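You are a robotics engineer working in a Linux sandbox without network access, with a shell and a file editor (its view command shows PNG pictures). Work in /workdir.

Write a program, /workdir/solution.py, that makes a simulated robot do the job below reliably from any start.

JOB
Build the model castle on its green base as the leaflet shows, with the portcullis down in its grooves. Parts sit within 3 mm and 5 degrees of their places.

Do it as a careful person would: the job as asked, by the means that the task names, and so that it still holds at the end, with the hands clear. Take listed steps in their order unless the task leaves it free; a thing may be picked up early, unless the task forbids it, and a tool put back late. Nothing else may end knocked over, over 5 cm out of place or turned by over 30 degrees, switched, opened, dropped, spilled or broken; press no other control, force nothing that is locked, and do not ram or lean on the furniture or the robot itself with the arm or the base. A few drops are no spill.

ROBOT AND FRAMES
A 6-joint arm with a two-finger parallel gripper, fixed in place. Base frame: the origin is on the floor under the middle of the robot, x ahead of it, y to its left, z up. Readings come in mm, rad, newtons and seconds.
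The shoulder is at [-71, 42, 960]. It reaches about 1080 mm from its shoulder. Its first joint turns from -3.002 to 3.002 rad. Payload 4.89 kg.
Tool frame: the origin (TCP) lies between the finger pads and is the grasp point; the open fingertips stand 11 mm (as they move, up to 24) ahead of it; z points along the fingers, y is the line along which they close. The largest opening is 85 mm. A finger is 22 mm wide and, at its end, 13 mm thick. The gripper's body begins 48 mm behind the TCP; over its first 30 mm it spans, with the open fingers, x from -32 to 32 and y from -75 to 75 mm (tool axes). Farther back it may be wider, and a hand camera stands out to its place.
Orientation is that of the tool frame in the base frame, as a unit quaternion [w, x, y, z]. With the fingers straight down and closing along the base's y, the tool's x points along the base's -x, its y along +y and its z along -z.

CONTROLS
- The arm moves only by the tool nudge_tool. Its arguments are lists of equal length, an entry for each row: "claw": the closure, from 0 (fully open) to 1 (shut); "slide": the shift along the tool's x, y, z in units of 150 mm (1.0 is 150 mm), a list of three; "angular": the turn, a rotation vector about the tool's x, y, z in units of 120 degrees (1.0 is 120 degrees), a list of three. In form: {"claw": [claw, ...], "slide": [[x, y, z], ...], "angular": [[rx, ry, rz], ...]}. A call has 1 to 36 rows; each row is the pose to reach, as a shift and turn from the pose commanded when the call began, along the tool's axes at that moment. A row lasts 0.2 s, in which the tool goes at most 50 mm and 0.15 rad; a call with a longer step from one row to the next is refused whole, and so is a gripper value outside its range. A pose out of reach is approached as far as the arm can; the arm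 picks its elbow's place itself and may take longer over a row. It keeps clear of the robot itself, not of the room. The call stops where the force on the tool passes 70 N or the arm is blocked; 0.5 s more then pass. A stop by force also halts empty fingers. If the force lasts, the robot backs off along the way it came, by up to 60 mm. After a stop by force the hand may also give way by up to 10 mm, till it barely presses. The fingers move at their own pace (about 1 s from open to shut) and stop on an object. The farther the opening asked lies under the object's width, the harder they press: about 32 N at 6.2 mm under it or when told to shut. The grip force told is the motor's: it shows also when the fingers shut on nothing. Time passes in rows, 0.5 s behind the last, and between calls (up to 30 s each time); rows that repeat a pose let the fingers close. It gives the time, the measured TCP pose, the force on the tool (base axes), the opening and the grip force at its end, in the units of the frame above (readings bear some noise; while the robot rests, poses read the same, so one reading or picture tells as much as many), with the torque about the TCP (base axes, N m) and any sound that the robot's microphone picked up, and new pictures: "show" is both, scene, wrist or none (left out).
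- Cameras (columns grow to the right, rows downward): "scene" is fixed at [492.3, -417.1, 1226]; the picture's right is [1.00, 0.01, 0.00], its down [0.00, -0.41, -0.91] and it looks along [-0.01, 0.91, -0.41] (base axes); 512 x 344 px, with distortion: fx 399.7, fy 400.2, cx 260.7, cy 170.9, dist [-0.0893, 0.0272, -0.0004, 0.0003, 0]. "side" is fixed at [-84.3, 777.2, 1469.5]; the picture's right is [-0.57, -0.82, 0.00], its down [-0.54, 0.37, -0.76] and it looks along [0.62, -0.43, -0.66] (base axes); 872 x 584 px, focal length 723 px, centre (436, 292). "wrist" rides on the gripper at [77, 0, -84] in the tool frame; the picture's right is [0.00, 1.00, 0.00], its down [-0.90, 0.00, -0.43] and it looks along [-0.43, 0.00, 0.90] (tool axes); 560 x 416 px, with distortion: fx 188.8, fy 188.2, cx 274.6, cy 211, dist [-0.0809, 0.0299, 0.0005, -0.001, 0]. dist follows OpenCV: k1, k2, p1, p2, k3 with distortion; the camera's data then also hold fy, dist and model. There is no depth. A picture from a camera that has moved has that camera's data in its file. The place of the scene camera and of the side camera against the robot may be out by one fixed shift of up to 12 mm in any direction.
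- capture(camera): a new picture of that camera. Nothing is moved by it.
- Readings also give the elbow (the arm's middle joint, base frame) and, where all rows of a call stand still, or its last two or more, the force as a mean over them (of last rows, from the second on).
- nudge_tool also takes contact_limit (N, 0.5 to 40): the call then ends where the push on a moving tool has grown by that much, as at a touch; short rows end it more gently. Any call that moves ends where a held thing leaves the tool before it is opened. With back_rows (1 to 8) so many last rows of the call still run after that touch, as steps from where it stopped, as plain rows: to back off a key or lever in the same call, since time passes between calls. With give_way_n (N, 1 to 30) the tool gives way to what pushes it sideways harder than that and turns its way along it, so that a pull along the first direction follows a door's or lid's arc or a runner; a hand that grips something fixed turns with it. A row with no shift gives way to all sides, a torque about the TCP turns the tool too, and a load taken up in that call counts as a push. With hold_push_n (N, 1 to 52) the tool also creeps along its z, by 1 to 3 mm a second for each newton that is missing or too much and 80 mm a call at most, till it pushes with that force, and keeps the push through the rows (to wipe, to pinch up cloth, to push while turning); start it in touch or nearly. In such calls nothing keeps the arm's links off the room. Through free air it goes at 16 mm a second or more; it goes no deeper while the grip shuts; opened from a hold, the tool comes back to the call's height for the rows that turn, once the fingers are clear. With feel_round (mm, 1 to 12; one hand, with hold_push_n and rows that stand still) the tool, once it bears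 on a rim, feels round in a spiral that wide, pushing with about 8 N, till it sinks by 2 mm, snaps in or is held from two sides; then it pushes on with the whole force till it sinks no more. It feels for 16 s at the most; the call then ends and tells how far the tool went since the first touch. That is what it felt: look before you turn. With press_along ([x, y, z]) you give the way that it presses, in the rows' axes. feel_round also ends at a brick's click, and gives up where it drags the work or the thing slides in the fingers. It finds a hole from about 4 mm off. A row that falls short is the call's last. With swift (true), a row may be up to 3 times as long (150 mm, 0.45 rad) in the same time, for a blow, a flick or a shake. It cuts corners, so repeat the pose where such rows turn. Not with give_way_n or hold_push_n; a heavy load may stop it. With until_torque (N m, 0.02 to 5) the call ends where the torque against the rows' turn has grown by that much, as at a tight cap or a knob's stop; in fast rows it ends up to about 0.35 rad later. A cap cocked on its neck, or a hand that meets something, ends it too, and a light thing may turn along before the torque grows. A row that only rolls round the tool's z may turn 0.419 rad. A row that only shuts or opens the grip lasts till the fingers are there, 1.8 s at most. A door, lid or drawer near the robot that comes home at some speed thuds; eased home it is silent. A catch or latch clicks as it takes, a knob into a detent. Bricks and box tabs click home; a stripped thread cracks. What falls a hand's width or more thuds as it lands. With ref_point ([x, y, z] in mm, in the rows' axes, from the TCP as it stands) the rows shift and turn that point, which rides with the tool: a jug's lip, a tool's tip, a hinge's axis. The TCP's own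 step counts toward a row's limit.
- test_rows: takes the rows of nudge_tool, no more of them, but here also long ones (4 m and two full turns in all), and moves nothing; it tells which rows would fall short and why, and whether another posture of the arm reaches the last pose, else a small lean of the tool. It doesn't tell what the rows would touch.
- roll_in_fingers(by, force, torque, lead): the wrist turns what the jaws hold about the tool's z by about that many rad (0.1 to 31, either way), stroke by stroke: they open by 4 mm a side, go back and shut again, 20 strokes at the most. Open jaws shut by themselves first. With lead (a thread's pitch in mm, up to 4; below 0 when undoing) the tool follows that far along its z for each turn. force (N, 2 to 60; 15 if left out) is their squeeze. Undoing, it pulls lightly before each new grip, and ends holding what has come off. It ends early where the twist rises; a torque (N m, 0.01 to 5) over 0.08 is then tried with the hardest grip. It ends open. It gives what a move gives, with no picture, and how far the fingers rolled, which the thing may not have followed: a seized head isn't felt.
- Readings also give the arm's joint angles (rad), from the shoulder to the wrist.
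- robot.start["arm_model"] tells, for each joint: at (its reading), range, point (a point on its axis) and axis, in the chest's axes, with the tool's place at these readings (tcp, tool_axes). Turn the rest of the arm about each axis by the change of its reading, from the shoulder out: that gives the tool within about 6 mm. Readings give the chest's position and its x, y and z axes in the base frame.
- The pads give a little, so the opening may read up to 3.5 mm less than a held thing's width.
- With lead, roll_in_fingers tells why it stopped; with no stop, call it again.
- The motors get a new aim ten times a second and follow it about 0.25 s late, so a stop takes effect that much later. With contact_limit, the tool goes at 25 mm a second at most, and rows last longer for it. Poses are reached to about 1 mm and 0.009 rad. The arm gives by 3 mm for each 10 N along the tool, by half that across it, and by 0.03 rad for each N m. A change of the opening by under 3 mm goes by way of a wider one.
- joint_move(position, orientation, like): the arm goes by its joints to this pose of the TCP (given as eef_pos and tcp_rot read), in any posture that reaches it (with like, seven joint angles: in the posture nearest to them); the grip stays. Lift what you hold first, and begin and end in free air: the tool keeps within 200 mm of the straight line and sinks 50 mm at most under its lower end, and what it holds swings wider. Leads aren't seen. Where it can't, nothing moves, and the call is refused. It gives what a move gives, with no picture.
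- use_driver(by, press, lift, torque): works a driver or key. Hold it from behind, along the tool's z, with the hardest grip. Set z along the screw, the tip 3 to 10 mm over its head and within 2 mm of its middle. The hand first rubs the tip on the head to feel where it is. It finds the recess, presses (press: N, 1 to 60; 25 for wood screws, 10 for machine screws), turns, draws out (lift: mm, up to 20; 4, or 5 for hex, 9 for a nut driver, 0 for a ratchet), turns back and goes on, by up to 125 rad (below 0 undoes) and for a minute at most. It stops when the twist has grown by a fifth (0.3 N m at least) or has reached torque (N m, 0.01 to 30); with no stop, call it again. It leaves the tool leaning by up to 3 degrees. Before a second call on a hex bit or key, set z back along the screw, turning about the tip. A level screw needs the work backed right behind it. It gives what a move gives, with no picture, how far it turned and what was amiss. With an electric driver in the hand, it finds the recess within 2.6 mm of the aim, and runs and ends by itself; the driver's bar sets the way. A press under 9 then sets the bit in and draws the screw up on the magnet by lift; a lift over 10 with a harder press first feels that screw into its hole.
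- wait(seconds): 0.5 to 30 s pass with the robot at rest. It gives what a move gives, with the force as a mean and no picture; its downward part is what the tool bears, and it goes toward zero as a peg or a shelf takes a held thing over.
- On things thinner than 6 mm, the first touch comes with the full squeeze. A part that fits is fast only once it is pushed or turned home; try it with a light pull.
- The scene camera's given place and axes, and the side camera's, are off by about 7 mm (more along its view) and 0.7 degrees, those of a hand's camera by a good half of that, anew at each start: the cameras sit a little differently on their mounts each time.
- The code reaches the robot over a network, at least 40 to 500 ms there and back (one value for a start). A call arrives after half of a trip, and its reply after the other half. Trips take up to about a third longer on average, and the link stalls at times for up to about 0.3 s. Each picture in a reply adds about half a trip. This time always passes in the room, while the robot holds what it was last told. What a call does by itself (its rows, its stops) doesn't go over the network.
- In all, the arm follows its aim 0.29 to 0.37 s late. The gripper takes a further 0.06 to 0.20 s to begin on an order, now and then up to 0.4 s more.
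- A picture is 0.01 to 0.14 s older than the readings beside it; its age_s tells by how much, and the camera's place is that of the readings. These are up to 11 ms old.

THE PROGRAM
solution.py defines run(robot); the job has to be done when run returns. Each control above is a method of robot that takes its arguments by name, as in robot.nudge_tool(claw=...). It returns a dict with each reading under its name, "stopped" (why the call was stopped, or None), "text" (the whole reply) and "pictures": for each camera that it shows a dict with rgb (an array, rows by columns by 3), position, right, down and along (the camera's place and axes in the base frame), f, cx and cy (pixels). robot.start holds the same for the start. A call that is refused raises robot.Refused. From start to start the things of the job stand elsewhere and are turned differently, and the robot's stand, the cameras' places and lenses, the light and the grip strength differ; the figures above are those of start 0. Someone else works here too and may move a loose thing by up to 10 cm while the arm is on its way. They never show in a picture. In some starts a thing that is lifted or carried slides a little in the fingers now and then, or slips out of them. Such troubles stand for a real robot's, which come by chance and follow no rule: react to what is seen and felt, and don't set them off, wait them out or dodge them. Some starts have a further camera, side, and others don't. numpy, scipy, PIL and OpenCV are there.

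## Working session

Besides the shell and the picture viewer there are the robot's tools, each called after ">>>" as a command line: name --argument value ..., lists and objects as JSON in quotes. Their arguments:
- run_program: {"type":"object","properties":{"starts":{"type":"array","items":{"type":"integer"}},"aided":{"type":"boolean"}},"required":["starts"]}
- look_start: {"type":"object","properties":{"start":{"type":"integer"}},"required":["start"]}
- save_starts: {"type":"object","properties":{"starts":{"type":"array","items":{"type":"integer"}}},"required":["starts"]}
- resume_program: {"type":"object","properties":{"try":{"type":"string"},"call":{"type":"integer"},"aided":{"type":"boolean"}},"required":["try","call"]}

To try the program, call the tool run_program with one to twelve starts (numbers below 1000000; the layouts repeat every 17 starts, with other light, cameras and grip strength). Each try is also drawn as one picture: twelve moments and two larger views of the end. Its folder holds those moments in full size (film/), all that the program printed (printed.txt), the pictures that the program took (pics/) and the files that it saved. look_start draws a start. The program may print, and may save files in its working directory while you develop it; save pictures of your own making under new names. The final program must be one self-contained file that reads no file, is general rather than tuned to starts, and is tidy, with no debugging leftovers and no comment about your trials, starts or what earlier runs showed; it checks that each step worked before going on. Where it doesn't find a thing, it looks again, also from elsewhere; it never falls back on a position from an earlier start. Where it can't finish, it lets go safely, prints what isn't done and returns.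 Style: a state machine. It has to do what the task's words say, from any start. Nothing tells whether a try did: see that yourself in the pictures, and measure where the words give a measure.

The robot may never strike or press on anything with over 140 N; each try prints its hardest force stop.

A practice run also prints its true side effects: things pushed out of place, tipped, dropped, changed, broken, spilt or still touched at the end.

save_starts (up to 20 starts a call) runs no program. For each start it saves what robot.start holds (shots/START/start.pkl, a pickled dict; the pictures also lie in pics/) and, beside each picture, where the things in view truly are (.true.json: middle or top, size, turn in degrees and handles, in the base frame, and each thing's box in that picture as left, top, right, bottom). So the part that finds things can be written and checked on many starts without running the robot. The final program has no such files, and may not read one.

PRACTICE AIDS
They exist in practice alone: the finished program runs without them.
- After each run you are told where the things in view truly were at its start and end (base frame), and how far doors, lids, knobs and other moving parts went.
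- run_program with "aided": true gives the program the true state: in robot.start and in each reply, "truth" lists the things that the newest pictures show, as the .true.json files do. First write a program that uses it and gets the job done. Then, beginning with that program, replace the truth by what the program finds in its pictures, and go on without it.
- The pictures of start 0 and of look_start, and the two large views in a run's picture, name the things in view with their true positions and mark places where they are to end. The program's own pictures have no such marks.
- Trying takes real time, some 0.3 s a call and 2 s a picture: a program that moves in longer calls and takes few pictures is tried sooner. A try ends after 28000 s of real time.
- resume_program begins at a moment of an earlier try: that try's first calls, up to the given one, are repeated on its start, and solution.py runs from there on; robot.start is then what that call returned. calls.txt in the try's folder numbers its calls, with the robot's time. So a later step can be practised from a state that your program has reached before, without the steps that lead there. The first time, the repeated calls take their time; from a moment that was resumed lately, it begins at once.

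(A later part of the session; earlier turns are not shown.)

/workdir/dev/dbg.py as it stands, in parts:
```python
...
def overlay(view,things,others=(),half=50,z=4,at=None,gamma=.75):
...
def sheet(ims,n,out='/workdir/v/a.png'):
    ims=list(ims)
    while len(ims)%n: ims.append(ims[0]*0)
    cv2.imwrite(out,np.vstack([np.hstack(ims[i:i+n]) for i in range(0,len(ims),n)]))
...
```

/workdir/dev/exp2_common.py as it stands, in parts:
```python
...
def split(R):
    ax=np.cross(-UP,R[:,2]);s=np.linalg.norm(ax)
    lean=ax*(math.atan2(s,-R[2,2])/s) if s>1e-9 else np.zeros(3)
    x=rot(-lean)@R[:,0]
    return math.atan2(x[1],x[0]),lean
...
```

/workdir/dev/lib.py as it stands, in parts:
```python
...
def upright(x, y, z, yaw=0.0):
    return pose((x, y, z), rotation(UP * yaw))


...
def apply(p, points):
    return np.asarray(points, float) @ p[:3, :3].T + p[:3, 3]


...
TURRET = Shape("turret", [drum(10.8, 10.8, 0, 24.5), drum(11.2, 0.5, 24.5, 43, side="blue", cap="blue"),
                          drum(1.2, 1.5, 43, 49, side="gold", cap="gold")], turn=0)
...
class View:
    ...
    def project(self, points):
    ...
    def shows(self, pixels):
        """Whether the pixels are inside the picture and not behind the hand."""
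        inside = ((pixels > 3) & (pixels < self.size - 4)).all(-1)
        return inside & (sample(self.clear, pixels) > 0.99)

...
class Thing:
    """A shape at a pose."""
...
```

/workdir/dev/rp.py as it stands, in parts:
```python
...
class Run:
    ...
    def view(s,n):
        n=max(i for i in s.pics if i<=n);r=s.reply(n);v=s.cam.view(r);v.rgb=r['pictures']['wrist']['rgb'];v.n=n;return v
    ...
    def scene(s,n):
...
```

>>> run_program --starts '[51,53,56,57,60,63]' --aided true

```text
start 51: the program ran to its end; ended at 3369 s after 1168 calls; force stops 0; side effects: none; picture: runs/017_start51/film.png
truly, at the start (base frame, mm): castle base middle [484.0, 357.0, 752.0], turned -45.0 degrees; tall tower drum middle [426.0, 617.0, 768.0], turned 33.0 degrees; tall tower drum middle [485.0, 646.0, 768.0], turned 38.0 degrees; tall tower drum middle [748.0, 377.0, 768.0], turned -28.0 degrees; tall tower drum middle [864.0, 380.0, 768.0], turned -141.0 degrees; short tower drum middle [393.0, 702.0, 757.0], turned 90.0 degrees; red cone roof middle [427.0, 527.0, 761.0], turned 54.0 degrees; round battlement middle [258.0, 478.0, 749.0], turned 45.0 degrees; short castle wall middle [361.0, 564.0, 761.0], turned -163.0 degrees; gate pier middle [510.0, 573.0, 767.0], turned 31.0 degrees; short tower drum middle [740.0, 274.0, 757.0], turned -39.0 degrees; red cone roof middle [681.0, 330.0, 761.0], turned -146.0 degrees; round battlement middle [565.0, 198.0, 749.0], turned -162.0 degrees; short castle wall middle [693.0, 190.0, 761.0], turned 54.0 degrees; gate pier middle [662.0, 240.0, 767.0], turned -34.0 degrees; long castle wall middle [600.0, 588.0, 761.0], turned 138.0 degrees
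truly, at the end (base frame, mm): castle base middle [484.0, 357.0, 752.0], turned -45.0 degrees; tall tower drum middle [587.0, 339.0, 786.0], turned 4.0 degrees; tall tower drum middle [467.0, 460.0, 786.0], turned 24.0 degrees; tall tower drum middle [501.0, 255.0, 786.0], turned 170.0 degrees; tall tower drum middle [381.0, 375.0, 786.0], turned -146.0 degrees; short tower drum middle [467.0, 460.0, 825.0], turned 64.0 degrees; red cone roof middle [586.0, 339.0, 857.0], turned 91.0 degrees; round battlement middle [381.0, 376.0, 817.0], turned -45.0 degrees; short castle wall middle [544.0, 297.0, 779.0], turned -135.0 degrees; gate pier middle [413.0, 343.0, 785.0], turned 135.0 degrees; short tower drum middle [586.0, 339.0, 825.0], turned -13.0 degrees; red cone roof middle [467.0, 460.0, 857.0], turned -150.0 degrees; round battlement middle [502.0, 255.0, 817.0], turned 179.0 degrees; short castle wall middle [424.0, 417.0, 779.0], turned 44.0 degrees; gate pier middle [470.0, 286.0, 785.0], turned -45.0 degrees; long castle wall middle [539.0, 449.0, 758.0], turned 135.0 degrees

start 53: the program ran to its end; ended at 3650 s after 1144 calls; force stops 0; side effects: none; picture: runs/017_start53/film.png
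truly, at the start (base frame, mm): castle base middle [514.0, 302.0, 752.0], turned -44.0 degrees; tall tower drum middle [452.0, 638.0, 768.0], turned 44.0 degrees; tall tower drum middle [591.0, 582.0, 768.0], turned -123.0 degrees; tall tower drum middle [799.0, 382.0, 768.0], turned -91.0 degrees; tall tower drum middle [847.0, 288.0, 768.0], turned 31.0 degrees; short tower drum middle [357.0, 380.0, 757.0], turned -142.0 degrees; red cone roof middle [505.0, 593.0, 761.0], turned 141.0 degrees; round battlement middle [278.0, 453.0, 749.0], turned -167.0 degrees; short castle wall middle [339.0, 522.0, 761.0], turned -129.0 degrees; gate pier middle [543.0, 694.0, 767.0], turned -170.0 degrees; short tower drum middle [639.0, 421.0, 757.0], turned 70.0 degrees; red cone roof middle [792.0, 225.0, 761.0], turned -121.0 degrees; round battlement middle [629.0, 168.0, 749.0], turned 84.0 degrees; short castle wall middle [654.0, 93.0, 761.0], turned 56.0 degrees; gate pier middle [961.0, 400.0, 767.0], turned 50.0 degrees; long castle wall middle [731.0, 476.0, 761.0], turned 129.0 degrees
truly, at the end (base frame, mm): castle base middle [514.0, 302.0, 752.0], turned -44.0 degrees; tall tower drum middle [533.0, 200.0, 786.0], turned -137.0 degrees; tall tower drum middle [616.0, 287.0, 786.0], turned -153.0 degrees; tall tower drum middle [411.0, 318.0, 786.0], turned -46.0 degrees; tall tower drum middle [494.0, 405.0, 786.0], turned 32.0 degrees; short tower drum middle [617.0, 287.0, 825.0], turned -100.0 degrees; red cone roof middle [493.0, 405.0, 857.0], turned 135.0 degrees; round battlement middle [410.0, 318.0, 817.0], turned 91.0 degrees; short castle wall middle [452.0, 361.0, 779.0], turned -134.0 degrees; gate pier middle [444.0, 287.0, 785.0],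 turned 137.0 degrees; short tower drum middle [494.0, 405.0, 825.0], turned 81.0 degrees; red cone roof middle [617.0, 287.0, 857.0], turned -133.0 degrees; round battlement middle [533.0, 200.0, 817.0], turned 136.0 degrees; short castle wall middle [575.0, 243.0, 779.0], turned 46.0 degrees; gate pier middle [642.0, 247.0, 761.0], turned 32.0 degrees; long castle wall middle [555.0, 346.0, 779.0], turned 136.0 degrees

start 56: the program ran to its end; ended at 1505 s after 686 calls; force stops 0; side effects: none; picture: runs/017_start56/film.png
truly, at the start (base frame, mm): castle base middle [414.0, 428.0, 752.0], turned -45.0 degrees; tall tower drum middle [332.0, 623.0, 768.0], turned -169.0 degrees; tall tower drum middle [451.0, 596.0, 768.0], turned -146.0 degrees; tall tower drum middle [677.0, 461.0, 768.0], turned 155.0 degrees; tall tower drum middle [727.0, 376.0, 768.0], turned -40.0 degrees; short tower drum middle [336.0, 832.0, 757.0], turned -31.0 degrees; red cone roof middle [163.0, 568.0, 761.0], turned -39.0 degrees; round battlement middle [224.0, 501.0, 749.0], turned 81.0 degrees; short castle wall middle [234.0, 613.0, 761.0], turned -15.0 degrees; gate pier middle [329.0, 719.0, 767.0], turned -165.0 degrees; short tower drum middle [794.0, 443.0, 757.0], turned -101.0 degrees; red cone roof middle [460.0, 244.0, 761.0], turned 61.0 degrees; round battlement middle [528.0, 198.0, 749.0], turned -15.0 degrees; short castle wall middle [650.0, 365.0, 761.0], turned 111.0 degrees; gate pier middle [574.0, 286.0, 767.0], turned 21.0 degrees; long castle wall middle [537.0, 657.0, 761.0], turned 123.0 degrees
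truly, at the end (base frame, mm): castle base middle [414.0, 428.0, 752.0], turned -45.0 degrees; tall tower drum middle [311.0, 446.0, 786.0], turned 175.0 degrees; tall tower drum middle [431.0, 325.0, 786.0], turned -162.0 degrees; tall tower drum middle [516.0, 410.0, 786.0], turned 168.0 degrees; tall tower drum middle [396.0, 531.0, 786.0], turned -11.0 degrees; short tower drum middle [396.0, 530.0, 825.0], turned 0.0 degrees; red cone roof middle [396.0, 530.0, 857.0], turned -104.0 degrees; round battlement middle [311.0, 446.0, 817.0], turned -180.0 degrees; short castle wall middle [353.0, 488.0, 779.0], turned 46.0 degrees; gate pier middle [400.0, 357.0, 785.0], turned -45.0 degrees; short tower drum middle [516.0, 410.0, 825.0], turned -67.0 degrees; red cone roof middle [516.0, 410.0, 857.0], turned 30.0 degrees; round battlement middle [431.0, 325.0, 817.0], turned 45.0 degrees; short castle wall middle [473.0, 368.0, 779.0], turned 45.0 degrees; gate pier middle [343.0, 414.0, 785.0], turned 135.0 degrees; long castle wall middle [456.0, 471.0, 779.0], turned -45.0 degrees

start 57: the program ran to its end; ended at 2132 s after 888 calls; force stops 0; side effects: none; picture: runs/017_start57/film.png
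truly, at the start (base frame, mm): castle base middle [430.0, 388.0, 752.0], turned -39.0 degrees; tall tower drum middle [444.0, 696.0, 768.0], turned -91.0 degrees; tall tower drum middle [345.0, 691.0, 768.0], turned -137.0 degrees; tall tower drum middle [829.0, 394.0, 768.0], turned -49.0 degrees; tall tower drum middle [752.0, 431.0, 768.0], turned 142.0 degrees; short tower drum middle [408.0, 781.0, 757.0], turned -145.0 degrees; red cone roof middle [394.0, 632.0, 761.0], turned -43.0 degrees; round battlement middle [259.0, 470.0, 749.0], turned 174.0 degrees; short castle wall middle [278.0, 585.0, 761.0], turned -136.0 degrees; gate pier middle [632.0, 552.0, 767.0], turned 125.0 degrees; short tower drum middle [627.0, 296.0, 757.0], turned 130.0 degrees; red cone roof middle [704.0, 333.0, 761.0], turned -176.0 degrees; round battlement middle [568.0, 159.0, 749.0], turned 169.0 degrees; short castle wall middle [605.0, 246.0, 761.0], turned 142.0 degrees; gate pier middle [525.0, 233.0, 767.0], turned 34.0 degrees; long castle wall middle [525.0, 615.0, 761.0], turned -37.0 degrees
truly, at the end (base frame, mm): castle base middle [430.0, 388.0, 752.0], turned -39.0 degrees; tall tower drum middle [327.0, 395.0, 786.0], turned -136.0 degrees; tall tower drum middle [402.0, 488.0, 786.0], turned -123.0 degrees; tall tower drum middle [458.0, 287.0, 786.0], turned -45.0 degrees; tall tower drum middle [534.0, 380.0, 786.0], turned 129.0 degrees; short tower drum middle [533.0, 380.0, 825.0], turned 171.0 degrees; red cone roof middle [533.0, 380.0, 857.0], turned -110.0 degrees; round battlement middle [458.0, 287.0, 817.0], turned 29.0 degrees; short castle wall middle [495.0, 334.0, 779.0], turned -130.0 degrees; gate pier middle [361.0, 367.0, 785.0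], turned 141.0 degrees; short tower drum middle [402.0, 488.0, 825.0], turned 146.0 degrees; red cone roof middle [402.0, 488.0, 857.0], turned -160.0 degrees; round battlement middle [327.0, 395.0, 817.0], turned 140.0 degrees; short castle wall middle [364.0, 442.0, 779.0], turned -129.0 degrees; gate pier middle [423.0, 316.0, 785.0], turned -40.0 degrees; long castle wall middle [468.0, 435.0, 779.0], turned -39.0 degrees

start 60: the program ran to its end; ended at 2970 s after 1045 calls; force stops 0; side effects: wk stack0 tipped; wk stack0 was pushed out of place; picture: runs/017_start60/film.png
truly, at the start (base frame, mm): castle base middle [432.0, 396.0, 752.0], turned -42.0 degrees; tall tower drum middle [325.0, 749.0, 768.0], turned 136.0 degrees; tall tower drum middle [493.0, 687.0, 768.0], turned -12.0 degrees; tall tower drum middle [728.0, 416.0, 768.0], turned -45.0 degrees; tall tower drum middle [784.0, 358.0, 768.0], turned 106.0 degrees; short tower drum middle [361.0, 676.0, 757.0], turned 146.0 degrees; red cone roof middle [465.0, 601.0, 761.0], turned 120.0 degrees; round battlement middle [235.0, 467.0, 749.0], turned 13.0 degrees; short castle wall middle [302.0, 609.0, 761.0], turned 51.0 degrees; gate pier middle [346.0, 563.0, 767.0], turned -37.0 degrees; short tower drum middle [608.0, 270.0, 757.0], turned 95.0 degrees; red cone roof middle [689.0, 341.0, 761.0], turned 20.0 degrees; round battlement middle [575.0, 149.0, 749.0], turned 39.0 degrees; short castle wall middle [524.0, 226.0, 761.0], turned -29.0 degrees; gate pier middle [465.0, 203.0, 767.0], turned -54.0 degrees; long castle wall middle [617.0, 573.0, 761.0], turned -41.0 degrees
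truly, at the end (base frame, mm): castle base middle [432.0, 396.0, 752.0], turned -42.0 degrees; tall tower drum middle [239.0, 705.0, 760.0], turned -74.0 degrees; tall tower drum middle [535.0, 383.0, 786.0], turned -28.0 degrees; tall tower drum middle [328.0, 408.0, 786.0], turned -48.0 degrees; tall tower drum middle [409.0, 497.0, 786.0], turned 136.0 degrees; short tower drum middle [535.0, 383.0, 825.0], turned 146.0 degrees; red cone roof middle [535.0, 383.0, 857.0], turned 137.0 degrees; round battlement middle [328.0, 408.0, 817.0], turned -87.0 degrees; short castle wall middle [334.0, 604.0, 747.0], turned 91.0 degrees; gate pier middle [362.0, 378.0, 785.0], turned 138.0 degrees; short tower drum middle [409.0, 497.0, 825.0], turned 128.0 degrees; red cone roof middle [410.0, 496.0, 857.0], turned 49.0 degrees; round battlement middle [575.0, 149.0, 749.0], turned 39.0 degrees; short castle wall middle [369.0, 453.0, 779.0], turned 48.0 degrees; gate pier middle [421.0, 325.0, 785.0], turned -43.0 degrees; long castle wall middle [473.0, 440.0, 779.0], turned -42.0 degrees

start 63: the program ran to its end; ended at 2406 s after 1033 calls; force stops 0; side effects: none; picture: runs/017_start63/film.png
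truly, at the start (base frame, mm): castle base middle [512.0, 471.0, 752.0], turned -45.0 degrees; tall tower drum middle [453.0, 854.0, 768.0], turned 142.0 degrees; tall tower drum middle [417.0, 793.0, 768.0], turned 118.0 degrees; tall tower drum middle [715.0, 410.0, 768.0], turned -50.0 degrees; tall tower drum middle [853.0, 461.0, 768.0], turned 5.0 degrees; short tower drum middle [500.0, 715.0, 757.0], turned -173.0 degrees; red cone roof middle [558.0, 632.0, 761.0], turned 88.0 degrees; round battlement middle [448.0, 661.0, 749.0], turned 47.0 degrees; short castle wall middle [315.0, 639.0, 761.0], turned 77.0 degrees; gate pier middle [524.0, 829.0, 767.0], turned -121.0 degrees; short tower drum middle [770.0, 321.0, 757.0], turned -58.0 degrees; red cone roof middle [782.0, 542.0, 761.0], turned 134.0 degrees; round battlement middle [692.0, 267.0, 749.0], turned 114.0 degrees; short castle wall middle [615.0, 320.0, 761.0], turned -38.0 degrees; gate pier middle [569.0, 275.0, 767.0], turned -12.0 degrees; long castle wall middle [608.0, 713.0, 761.0], turned 118.0 degrees
truly, at the end (base frame, mm): castle base middle [512.0, 471.0, 752.0], turned -45.0 degrees; tall tower drum middle [409.0, 489.0, 786.0], turned -176.0 degrees; tall tower drum middle [530.0, 369.0, 786.0], turned -156.0 degrees; tall tower drum middle [494.0, 574.0, 786.0], turned -21.0 degrees; tall tower drum middle [614.0, 453.0, 786.0], turned 18.0 degrees; short tower drum middle [494.0, 574.0, 825.0], turned -175.0 degrees; red cone roof middle [495.0, 574.0, 857.0], turned 134.0 degrees; round battlement middle [409.0, 489.0, 817.0], turned -45.0 degrees; short castle wall middle [572.0, 411.0, 779.0], turned 45.0 degrees; gate pier middle [498.0, 400.0, 785.0], turned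 -44.0 degrees; short tower drum middle [615.0, 453.0, 825.0], turned -43.0 degrees; red cone roof middle [615.0, 453.0, 857.0], turned 135.0 degrees; round battlement middle [530.0, 369.0, 817.0], turned 91.0 degrees; short castle wall middle [452.0, 531.0, 779.0], turned 45.0 degrees; gate pier middle [441.0, 457.0, 785.0], turned 133.0 degrees; long castle wall middle [554.0, 514.0, 779.0], turned 135.0 degrees
```

```bash
cd /workdir/dev; cat > st2.py <<'EOF'
import sys,glob,re
for d in sorted(glob.glob(f'/workdir/runs/{sys.argv[1]}*')):
    L=open(d+'/out.txt').read().splitlines();print('==',d.split('/')[-1],L[-1]); ev=None;cur=''
    def flush():
        if ev: print('  ',ev[0],'|',' '.join(ev[1])[:330])
    for l in L:
        if l.startswith('['):
            m=l.split();cur=m[0]
            if ev and m[2] in('SEARCH','SET_DOWN','INSPECT'): ev[1].append({'SEARCH':'S','SET_DOWN':'D','INSPECT':'I'}[m[2]]+m[0][1:-1])
            continue
        w=l.split()
        if l.startswith('  STRESS drop'): flush(); ev=(cur+' '+' '.join(w[2:]),[]); nm=l.split('drop ')[1].split(' from')[0]
        elif ev and l.startswith('  STRESS lying') and nm in l:
            s='lying'+' '.join(l.split(nm)[1].split())
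            if s not in ev[1]: ev[1].append(s)
        elif 'STRESS FAIL' in l:
            if ev: ev[1].append('FAIL '+' '.join(w[2:])); flush(); ev=None
            else: print('  ',cur,l)
        elif ev and w and w[0]=='placed' and nm in l: ev[1].append('OK'); flush(); ev=None
        elif ev and w and w[0] in('no','SLID','dropped'): ev[1].append(w[0])
        elif 'Traceback' in l or 'Error' in l: print('  ',l)
    flush()
EOF
python3 st2.py 017
```

```text
== 017_start51 cpu 853 calls 1168
   [42] keep from [ 22. 189. 51.] | dropped S46 lying[0. 1. 0.] [ 65. 229. 21.] D63 SLID S70 lying[0. 1. 0.] [ 22. 210. 21.] D87 S93 OK
   [203] tall drum from [136. 161. 48.] | dropped S207 lying[0. 1. 0.] [141. 254. 20.] OK
   [333] long wall from [-18. 113. 81.] | dropped S337 S343 lying[0. 1. 0.] [-152. 455. 7.] S366 S374 S397 S420 S443 FAIL long wall I could not find a missing part
   [451] short wall from [-174. 32. 74.] | dropped S455 lying[0. 1. 0.] [-207. 34. 7.] OK
   [554] short wall from [-161. 120. 79.] | dropped S558 lying[ 0. 0. -1.] [-182. 151. 21.] D573 S579 lying[1. 0. 0.] [-223. 151. 39.] S587 lying[-1. 0. 0.] [-223. 151. 39.] D606 S612 OK
   [838]   STRESS FAIL lintel I could not find a missing part
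   [848] battlement from [-220. -72. 33.] | dropped S852 OK
   [897] battlement from [162. -53. 71.] | dropped S901 OK
   [972] short drum from [220. 115. 45.] | dropped S976 OK
   [1100] keep roof from [ 70. 138. 117.] | dropped S1104 OK
== 017_start53 cpu 2262 calls 1144
   [41] keep from [140. 144. 54.] | dropped S45 OK
   [87] tall drum from [-159. 116. 77.] | dropped S91 lying[0. 1. 0.] [-166. 202. 20.] OK
   [228] tall drum from [-142. 147. 48.] | dropped S232 OK
   [302] short wall from [219. -50. 45.] | dropped S306 OK
   [351] short wall from [217. -51. 43.] | dropped S355 OK
   [444] gate pier from [141. 63. 66.] | dropped S448 S454 S477 S500 S523 S546 FAIL gate pier I could not find a missing part
   [558] battlement from [165. -18. 67.] | dropped S562 S569 OK
   [671] short drum from [-155. -47. 96.] | dropped S675 S681 OK
   [739] cone roof from [-161. 151. 82.] | dropped S743 S749 OK
   [808] cone roof from [255. 138. 31.] | dropped S812 S819 OK
   [1018] turret from [-155. 1. 74.] | dropped S1022 lying[0. 1. 0.] [-128. -99. 11.] S1028 S1061 lying[0. 1. 0.] [-129. -97. 11.] S1069 lying[0. 1. 0.] [-129. -96. 11.] S1102 lying[0. 1. 0.] [-131. -94. 11.] S1110 lying[0. 1. 0.] [-130. -93. 11.] S1144 FAIL turret I could not find a missing part
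== 017_start56 cpu 215 calls 686
   [95] tall drum from [153. 186. 37.] | dropped S99 OK
   [139] tall drum from [-154. 187. 26.] | SLID D143 S147 OK
   [400] battlement from [-185. -83. 43.] | dropped S404 OK
   [446] battlement from [196. -75. 63.] | dropped S450 OK
   [494] short drum from [ 40. 142. 74.] | dropped S498 OK
   [648] turret from [140. -22. 73.] | dropped S652 OK
== 017_start57 cpu 377 calls 888
   [88] tall drum from [196. 207. 24.] | SLID D92 S96 OK
   [153] tall drum from [195. 99. 55.] | dropped S157 S164 OK
   [230] short wall from [-241. 56. 59.] | dropped S234 lying[ 0. 0. -1.] [-239. 57. 21.] OK
   [391] gate pier from [158. -60. 57.] | dropped S395 lying[1. 0. 0.] [ 149. -110. 24.] OK
   [572] battlement from [-158. -50. 80.] | dropped S576 OK
   [613] battlement from [-180. -37. 75.] | dropped S617 OK
   [717] cone roof from [-176. 158. 71.] | dropped S721 OK
   [785] keep roof from [106. 144. 118.] | dropped S789 OK
   [833] turret from [-164. 92. 63.] | dropped S837 lying[0. 1. 0.] [-198. 92. 11.] D856 S862 OK
== 017_start60 cpu 1173 calls 1045
   [141] tall drum from [-248. 147. 63.] | dropped S145 lying[0. 1. 0.] [-350. 99. 20.] no S157 lying[0. 1. 0.] [-347. 105. 20.] no S170 lying[0. 1. 0.] [-351. 99. 20.] no S181 no S193 no S206 no S218 FAIL tall drum I could not find a missing part
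   [231] long wall from [ 5. 120. 75.] | dropped S235 S242 OK
   [299] short wall from [170. -67. 32.] | dropped S303 S310 OK
   [369] short wall from [-180. 55. 80.] | dropped S373 S379 S402 S425 S448 S471 S494 FAIL short wall I could not find a missing part
   [503] gate pier from [ 156. -120. 25.] | SLID D510 SLID S516 S524 SLID D564 S570 S577 OK
   [857] cone roof from [-72. 150. 67.] | dropped S861 lying[ 0. 0.8 -0.5] [-61. 145. 12.] S868 D903 S910 S918 OK
== 017_start63 cpu 428 calls 1033
   [41] keep from [ 32. 150. 51.] | SLID D45 SLID S51 OK
   [99] tall drum from [-196. 115. 51.] | dropped S103 lying[0. 1. 0.] [-233. 157. 20.] OK
   [179] tall drum from [-201. 89. 54.] | dropped S183 lying[0. 1. 0.] [-234. 157. 20.] lying[0. 1. 0.] [-248. 90. 20.] D200 S206 OK
   [308] tall drum from [193. 75. 62.] | dropped S312 lying[0. 1. 0.] [223. 152. 20.] D329 S335 lying[0. 1. 0.] [208. 97. 20.] D356 S362 OK
   [408] long wall from [-102. 241. 26.] | dropped S412 lying[ 0. 0. -1.] [-108. 241. 21.] D429 S435 lying[-1. 0. -0.] [-163. 21. 64.] S442 lying[-1. 0. 0.] [-164. 20. 64.] D463 S469 OK
   [516] short wall from [-219. -12. 74.] | dropped S520 lying[ 0. 0. -1.] [-242. 66. 21.] OK
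   [665] gate pier from [-242. 264. 63.] | dropped S669 OK
   [810] battlement from [259. -21. 26.] | dropped S814 OK
   [885] short drum from [226. 69. 46.] | dropped S889 OK
   [1009] turret from [163. 36. 94.] | dropped S1013 lying[0. 1. 0.] [144. 11. 11.] S1019 S1026 FAIL turret there is no way to take hold of the turret
```

```bash
cd /workdir/dev; sed -n '/^\[7[0-9][0-9]\].*PLAN/,/^\[838/p' /workdir/runs/017_start51/out.txt | grep -v "castle\|press\|^  *$" | head -40 | cut -c1-170;  python3 -c "
from rp import *
def near(name,n0,n1,xy,k=2):
    R=Run(name);S=R.scene(n0);c=apply(S.base.pose,(*xy,15));V=[R.view(i) for i in R.pics if n0<i<=n1]
    V=[v for v in V if v.shows(v.project(c[None]))[0]];V.sort(key=lambda v:np.linalg.norm(v.eye-c))
    return [overlay(v,[t for t in S.loose if np.linalg.norm(t.middle-c)<60] or [Thing(TURRET,upright(0,-3000,0))],S.things,90,2.5,c) for v in V[:k]]
ims=near('017_start51',337,343,(-26,104))+near('017_start53',448,454,(130,49))+near('017_start53',1061,1069,(-129,-97))+near('017_start60',157,170,(-347,105))+near('017_start60',373,379,(-212,89))+near('017_start63',1019,1026,(144,11))
sheet(ims,4)"
```

```text
[717] 2136s PLAN gate pier
  errand [-170.  -30.    3.] cost 9.8 open 26 lean 0 
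[717] 2136s APPROACH portcullis
  follow 0.72 1.8 1.8 col 0.81 bare 0.0
[718] 2141s GRASP portcullis
  follow 0.7 1.9 0.7 col 0.68 bare 0.0
  closed 4.4 4 [ 0.2 -0.5 -0.1] [-0.1 -0.2 -0.3]
  gripped 0.86 [0.2 0.4 0. ] 0.1
[728] 2158s LIFT portcullis
  in hand 0.90 [ 0.1  0.5 -0. ] [-0.2 -0.1 -0.1] 29.4 like 1.00 0.00
[729] 2161s CARRY portcullis
  in hand 0.83 [ 0.  -0.5 -0. ] [ 0.3  0.1 -0. ] 28.6 like 1.00 0.00
[731] 2173s SEAT portcullis
  in hand 0.84 [-0.2 -0.6 -0. ] [ 0.3 -0.  -0.1] 30.2 like 1.00 0.00
  over [-0.6  0.3 50.5] None
[747] 2200s RELEASE portcullis
  placed portcullis 0.66 [0.2 0.3 0.5] 0.0
[751] 2207s PLAN portcullis
  errand [ -8. 149.   0.] cost 6.5 open 46 lean 0 
[751] 2207s APPROACH lintel
  follow 0.69 0.2 1.0 col 0.93 bare 0.0
[752] 2213s GRASP lintel
  no grasp stopped in row 1: the force on the tool changed by as much as was asked; the commanded pose now lies on the row's line, as far along as the tool got [ -0.9   0
[758] 2224s SEARCH lintel
  confirm lintel 180 330 [(0, 422), (0, 422), (90, 358), (180, 330), (180, 330), (90, 309)]
[765] 2243s PLAN lintel
  errand [ -7. 149.   0.] cost 6.6 open 46 lean 0 
[765] 2243s APPROACH lintel
  follow 0.73 0.7 0.2 col 0.91 bare 0.01
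[766] 2255s GRASP lintel
  no grasp stopped in row 1: the force on the tool changed by as much as was asked; the commanded pose now lies on the row's line, as far along as the tool got [  0.1   0
[771] 2265s SEARCH lintel
  confirm lintel 180 342 [(0, 437), (0, 437), (90, 361), (180, 342), (180, 342), (90, 311)]
[778] 2289s PLAN lintel
  errand [ -8. 149.   0.] cost 7.0 open 46 lean 0 
[778] 2289s APPROACH lintel
  follow 0.71 0.3 0.2 col 0.94 bare 0.0
[780] 2305s GRASP lintel
  no grasp stopped in row 1: the force on the tool changed by as much as was asked; the commanded pose now lies on the row's line, as far along as the tool got [  0.4  -1
[784] 2314s SEARCH lintel
```

View /workdir/v/a.png

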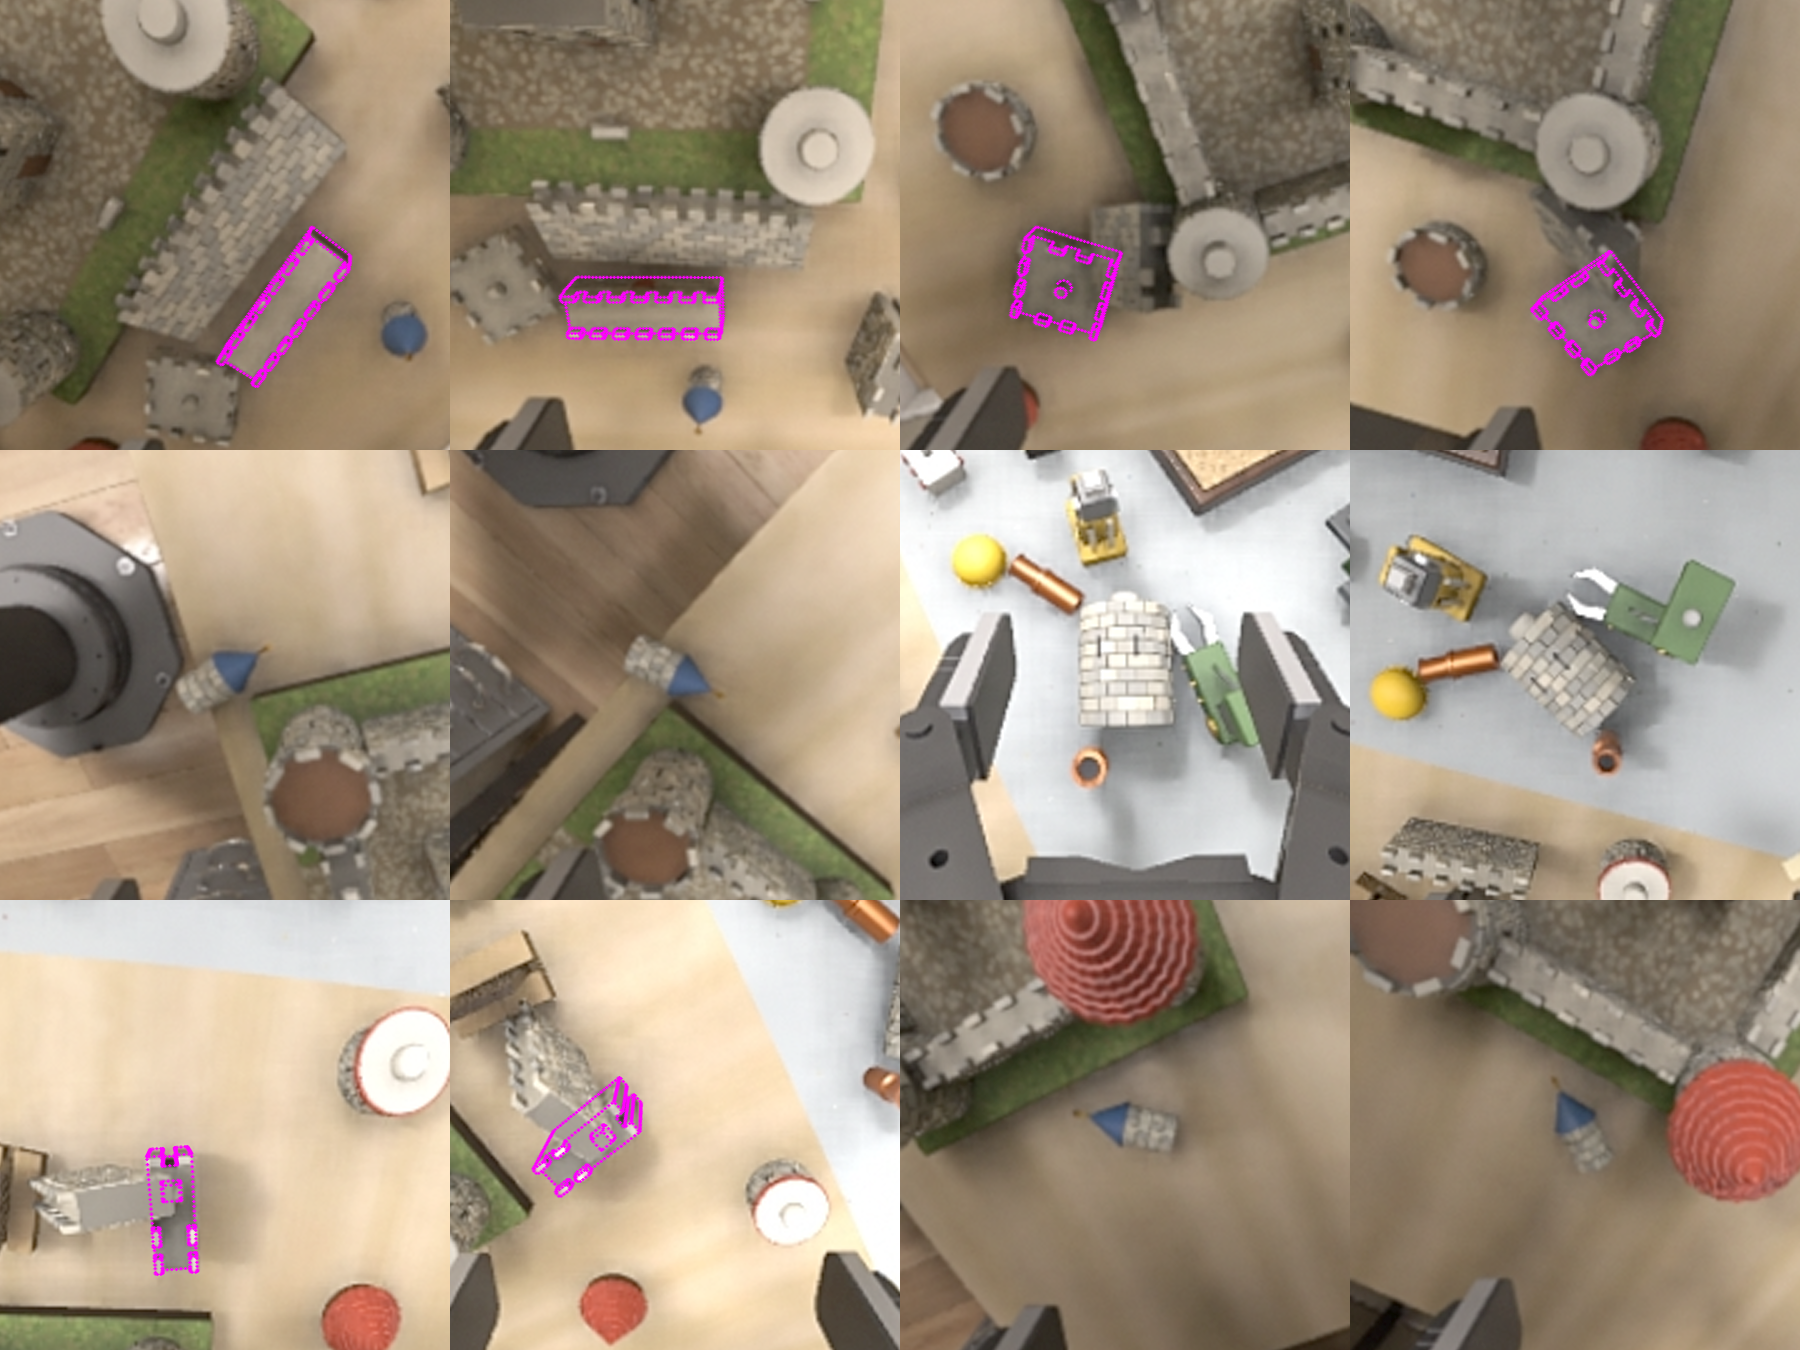

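```bash
cd /workdir/dev; sed -n '/^\[1022\]/,/^\[1075/p' /workdir/runs/017_start53/all.txt | grep -v "castle\|press\|^  *$\|review" | head -40 | cut -c1-190;  sed -n '/^\[1013\]/,$p' /workdir/runs/017_start63/all.txt | grep -v "castle\|press\|^  *$\|review" | head -30 | cut -c1-190
```

```text
[1022] 3163s SEARCH turret
   turret [(1.14, True)]
   portcullis in its holder [(1.1, False), (1.07, False), (1.06, False)]
   portcullis [(0.86, False)]
   lintel [(0.76, False)]
  confirm turret 90 226 [(90, 226), (90, 102), (90, 85), (0, -21), (0, -21), (0, -21)]
  search [('portcullis', -1), ('lintel', -1)] TRUTH gate pier [171. 109. -25.] tilt 68
  STRESS lying turret [0. 1. 0.] [-128.  -99.   11.]
[1028] 3182s SEARCH turret
   portcullis in its holder [(1.1, False), (1.07, False), (1.07, False)]
   portcullis [(0.97, False)]
   lintel [(0.85, False)]
  search [('portcullis', -1), ('lintel', -1)] TRUTH gate pier [171. 109. -25.] tilt 68
  STRESS lying turret [0. 1. 0.] [-128.  -99.   11.]
[1051] 3273s PLAN turret
  errand [-120. -122.   11.] cost 42.9 open 71 lean 7 NOTE detour
[1051] 3273s APPROACH turret
  follow 0.85 0.0 0.7 col 0.79 bare 0.01
[1052] 3308s GRASP turret
  follow 0.81 0.3 0.1 col 0.64 bare 0.0
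  closed 42.7 49.0 [0.2 0.  1.2] [-0.5  0.   0.2]
[1061] 3324s SEARCH turret
   turret [(1.13, True)]
   portcullis in its holder [(0.78, False), (0.74, False), (0.73, False)]
   portcullis [(0.88, False)]
   lintel [(0.72, False)]
  confirm turret 90 235 [(90, 235), (90, 92), (90, 67), (90, 6), (0, -21), (0, -21)]
  search [('portcullis', -1), ('lintel', -1)] TRUTH gate pier [171. 109. -25.] tilt 68
  STRESS lying turret [0. 1. 0.] [-129.  -97.   11.]
[1069] 3347s SEARCH turret
   portcullis in its holder [(1.07, False), (1.07, False), (0.8, False)]
   portcullis [(0.95, False)]
   lintel [(0.8, False)]
  search [('portcullis', -1), ('lintel', -1)] TRUTH gate pier [171. 109. -25.] tilt 68
  STRESS lying turret [0. 1. 0.] [-129.  -96.   11.]
[1092] 3431s PLAN turret
  errand [-122. -120.   11.] cost 43.1 open 71 lean 7 NOTE detour
[1092] 3431s APPROACH turret
  follow 0.85 0.3 1.2 col 0.78 bare 0.0
[1093] 3466s GRASP turret
[1013] 2336s SEARCH turret
   turret [(1.15, True), (0.92, False), (0.68, False)]
  confirm turret 90 225 [(90, 225), (90, 82), (90, 80), (90, 9), (0, -49), (0, -49)]
  search [] 
  STRESS lying turret [0. 1. 0.] [144.  11.  11.]
[1019] 2355s PLAN turret
  errand [159.  30.  11.] cost inf open 0 lean 180 
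[1019] 2355s SEARCH turret
   turret [(1.17, True), (0.9, False), (0.7, False)]
  confirm turret 90 225 [(90, 225), (90, 82), (90, 81), (0, -31), (0, -31), (0, -31)]
  search [] 
  STRESS lying turret [0. 1. 0.] [144.  11.  11.]
[1026] 2381s PLAN turret
  errand [159.  30.  11.] cost inf open 0 lean 180 
[1026] 2381s SEARCH turret
   turret [(1.16, True), (0.9, False), (0.71, False)]
  confirm turret 90 225 [(90, 225), (90, 80), (90, 78), (0, -28), (0, -28), (0, -28)]
  search [] 
  STRESS lying turret [0. 1. 0.] [144.  11.  11.]
[1033] 2406s PLAN turret
  errand [160.  30.  11.] cost inf open 0 lean 180 
[1033] 2406s GIVE_UP turret
  STRESS FAIL turret there is no way to take hold of the turret
[1033] 2406s PLAN turret
[1033] 2406s INSPECT None
cpu 428 calls 1033
```

```bash
cd /workdir/dev; python3 build.py -; wc -l src/*; cat build.py; ls /workdir /workdir/dev
```

```text
    83 src/00_head.py
   142 src/10_shapes.py
   104 src/20_kit.py
   155 src/30_view.py
    95 src/35_chart.py
   141 src/40_arm.py
   147 src/45_hand.py
    71 src/50_base.py
   189 src/55_find.py
   141 src/60_scene.py
   241 src/65_plan.py
   375 src/70_job.py
  1884 total
import glob,sys,re
src=''.join(open(f).read() for f in sorted(glob.glob('/workdir/dev/src/*.py')))
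lg=open('/workdir/dev/dev_log.py').read()
open('/workdir/dev/lib.py','w').write(src+'\n'+lg)
if sys.argv[1:]==['final']:
    out=''.join(l for l in src.splitlines(True) if not re.match(r'\s*log\(',l))
    open('/workdir/solution.py','w').write(out.rstrip()+'\n')
elif len(sys.argv)>1:
    extra=''.join(open(f).read() for f in sys.argv[1:] if f!='-')
    open('/workdir/solution.py','w').write(src+'\n'+lg+'\n'+extra)
/workdir:
dev
pics
runs
shots
solution.py
start0
v

/workdir/dev:
build.py
c_009_18.pkl
c_009_19.pkl
c_009_23.pkl
c_009_24.pkl
c_009_25.pkl
c_009_29.pkl
c_009_31.pkl
c_009_32.pkl
cal0.py
cal1.py
cand_18.pkl
cand_19.pkl
cand_23.pkl
cand_24.pkl
cand_25.pkl
cand_29.pkl
cand_31.pkl
cand_32.pkl
crops.py
dbg.py
dev_log.py
dips.py
e1.py
e10.py
e11.py
e2.py
e3.py
e4.py
e40.py
e41.py
e42.py
e43.py
e44.py
e45.py
e46.py
e5.py
e6.py
e7.py
e8.py
e9.py
e_head.py
ed.py
exp2_common.py
exp_common.py
leaf.py
leafcmp.py
lib.py
meas.py
meas2.py
meas3.py
poses5.pkl
rect.py
rp.py
seats.py
shw.py
sm.py
src
src_011
src_012
src_015
st.sh
st2.py
stress.py
stress2.py
t1.py
t10.py
t11.py
t12.py
t13.py
t14.py
t15.py
t16.py
t17.py
t18.py
t19.py
t2.py
t20.py
t21.py
t22.py
t23.py
t24.py
t25.py
t26.py
t27.py
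t3.py
t30.py
t31.py
t32.py
t33.py
t34.py
t35.py
t36.py
t37.py
t38.py
t39.py
t4.py
t40.py
t41.py
t42.py
t43.py
t44.py
t45.py
t46.py
t47.py
t48.py
t49.py
t4b.py
t5.py
t50.py
t51.py
t52.py
t53.py
t6.py
t7.py
t8.py
t9.py
util.py
x5.npy
x6_0.npy
x6_2.npy
x6_6.npy
```

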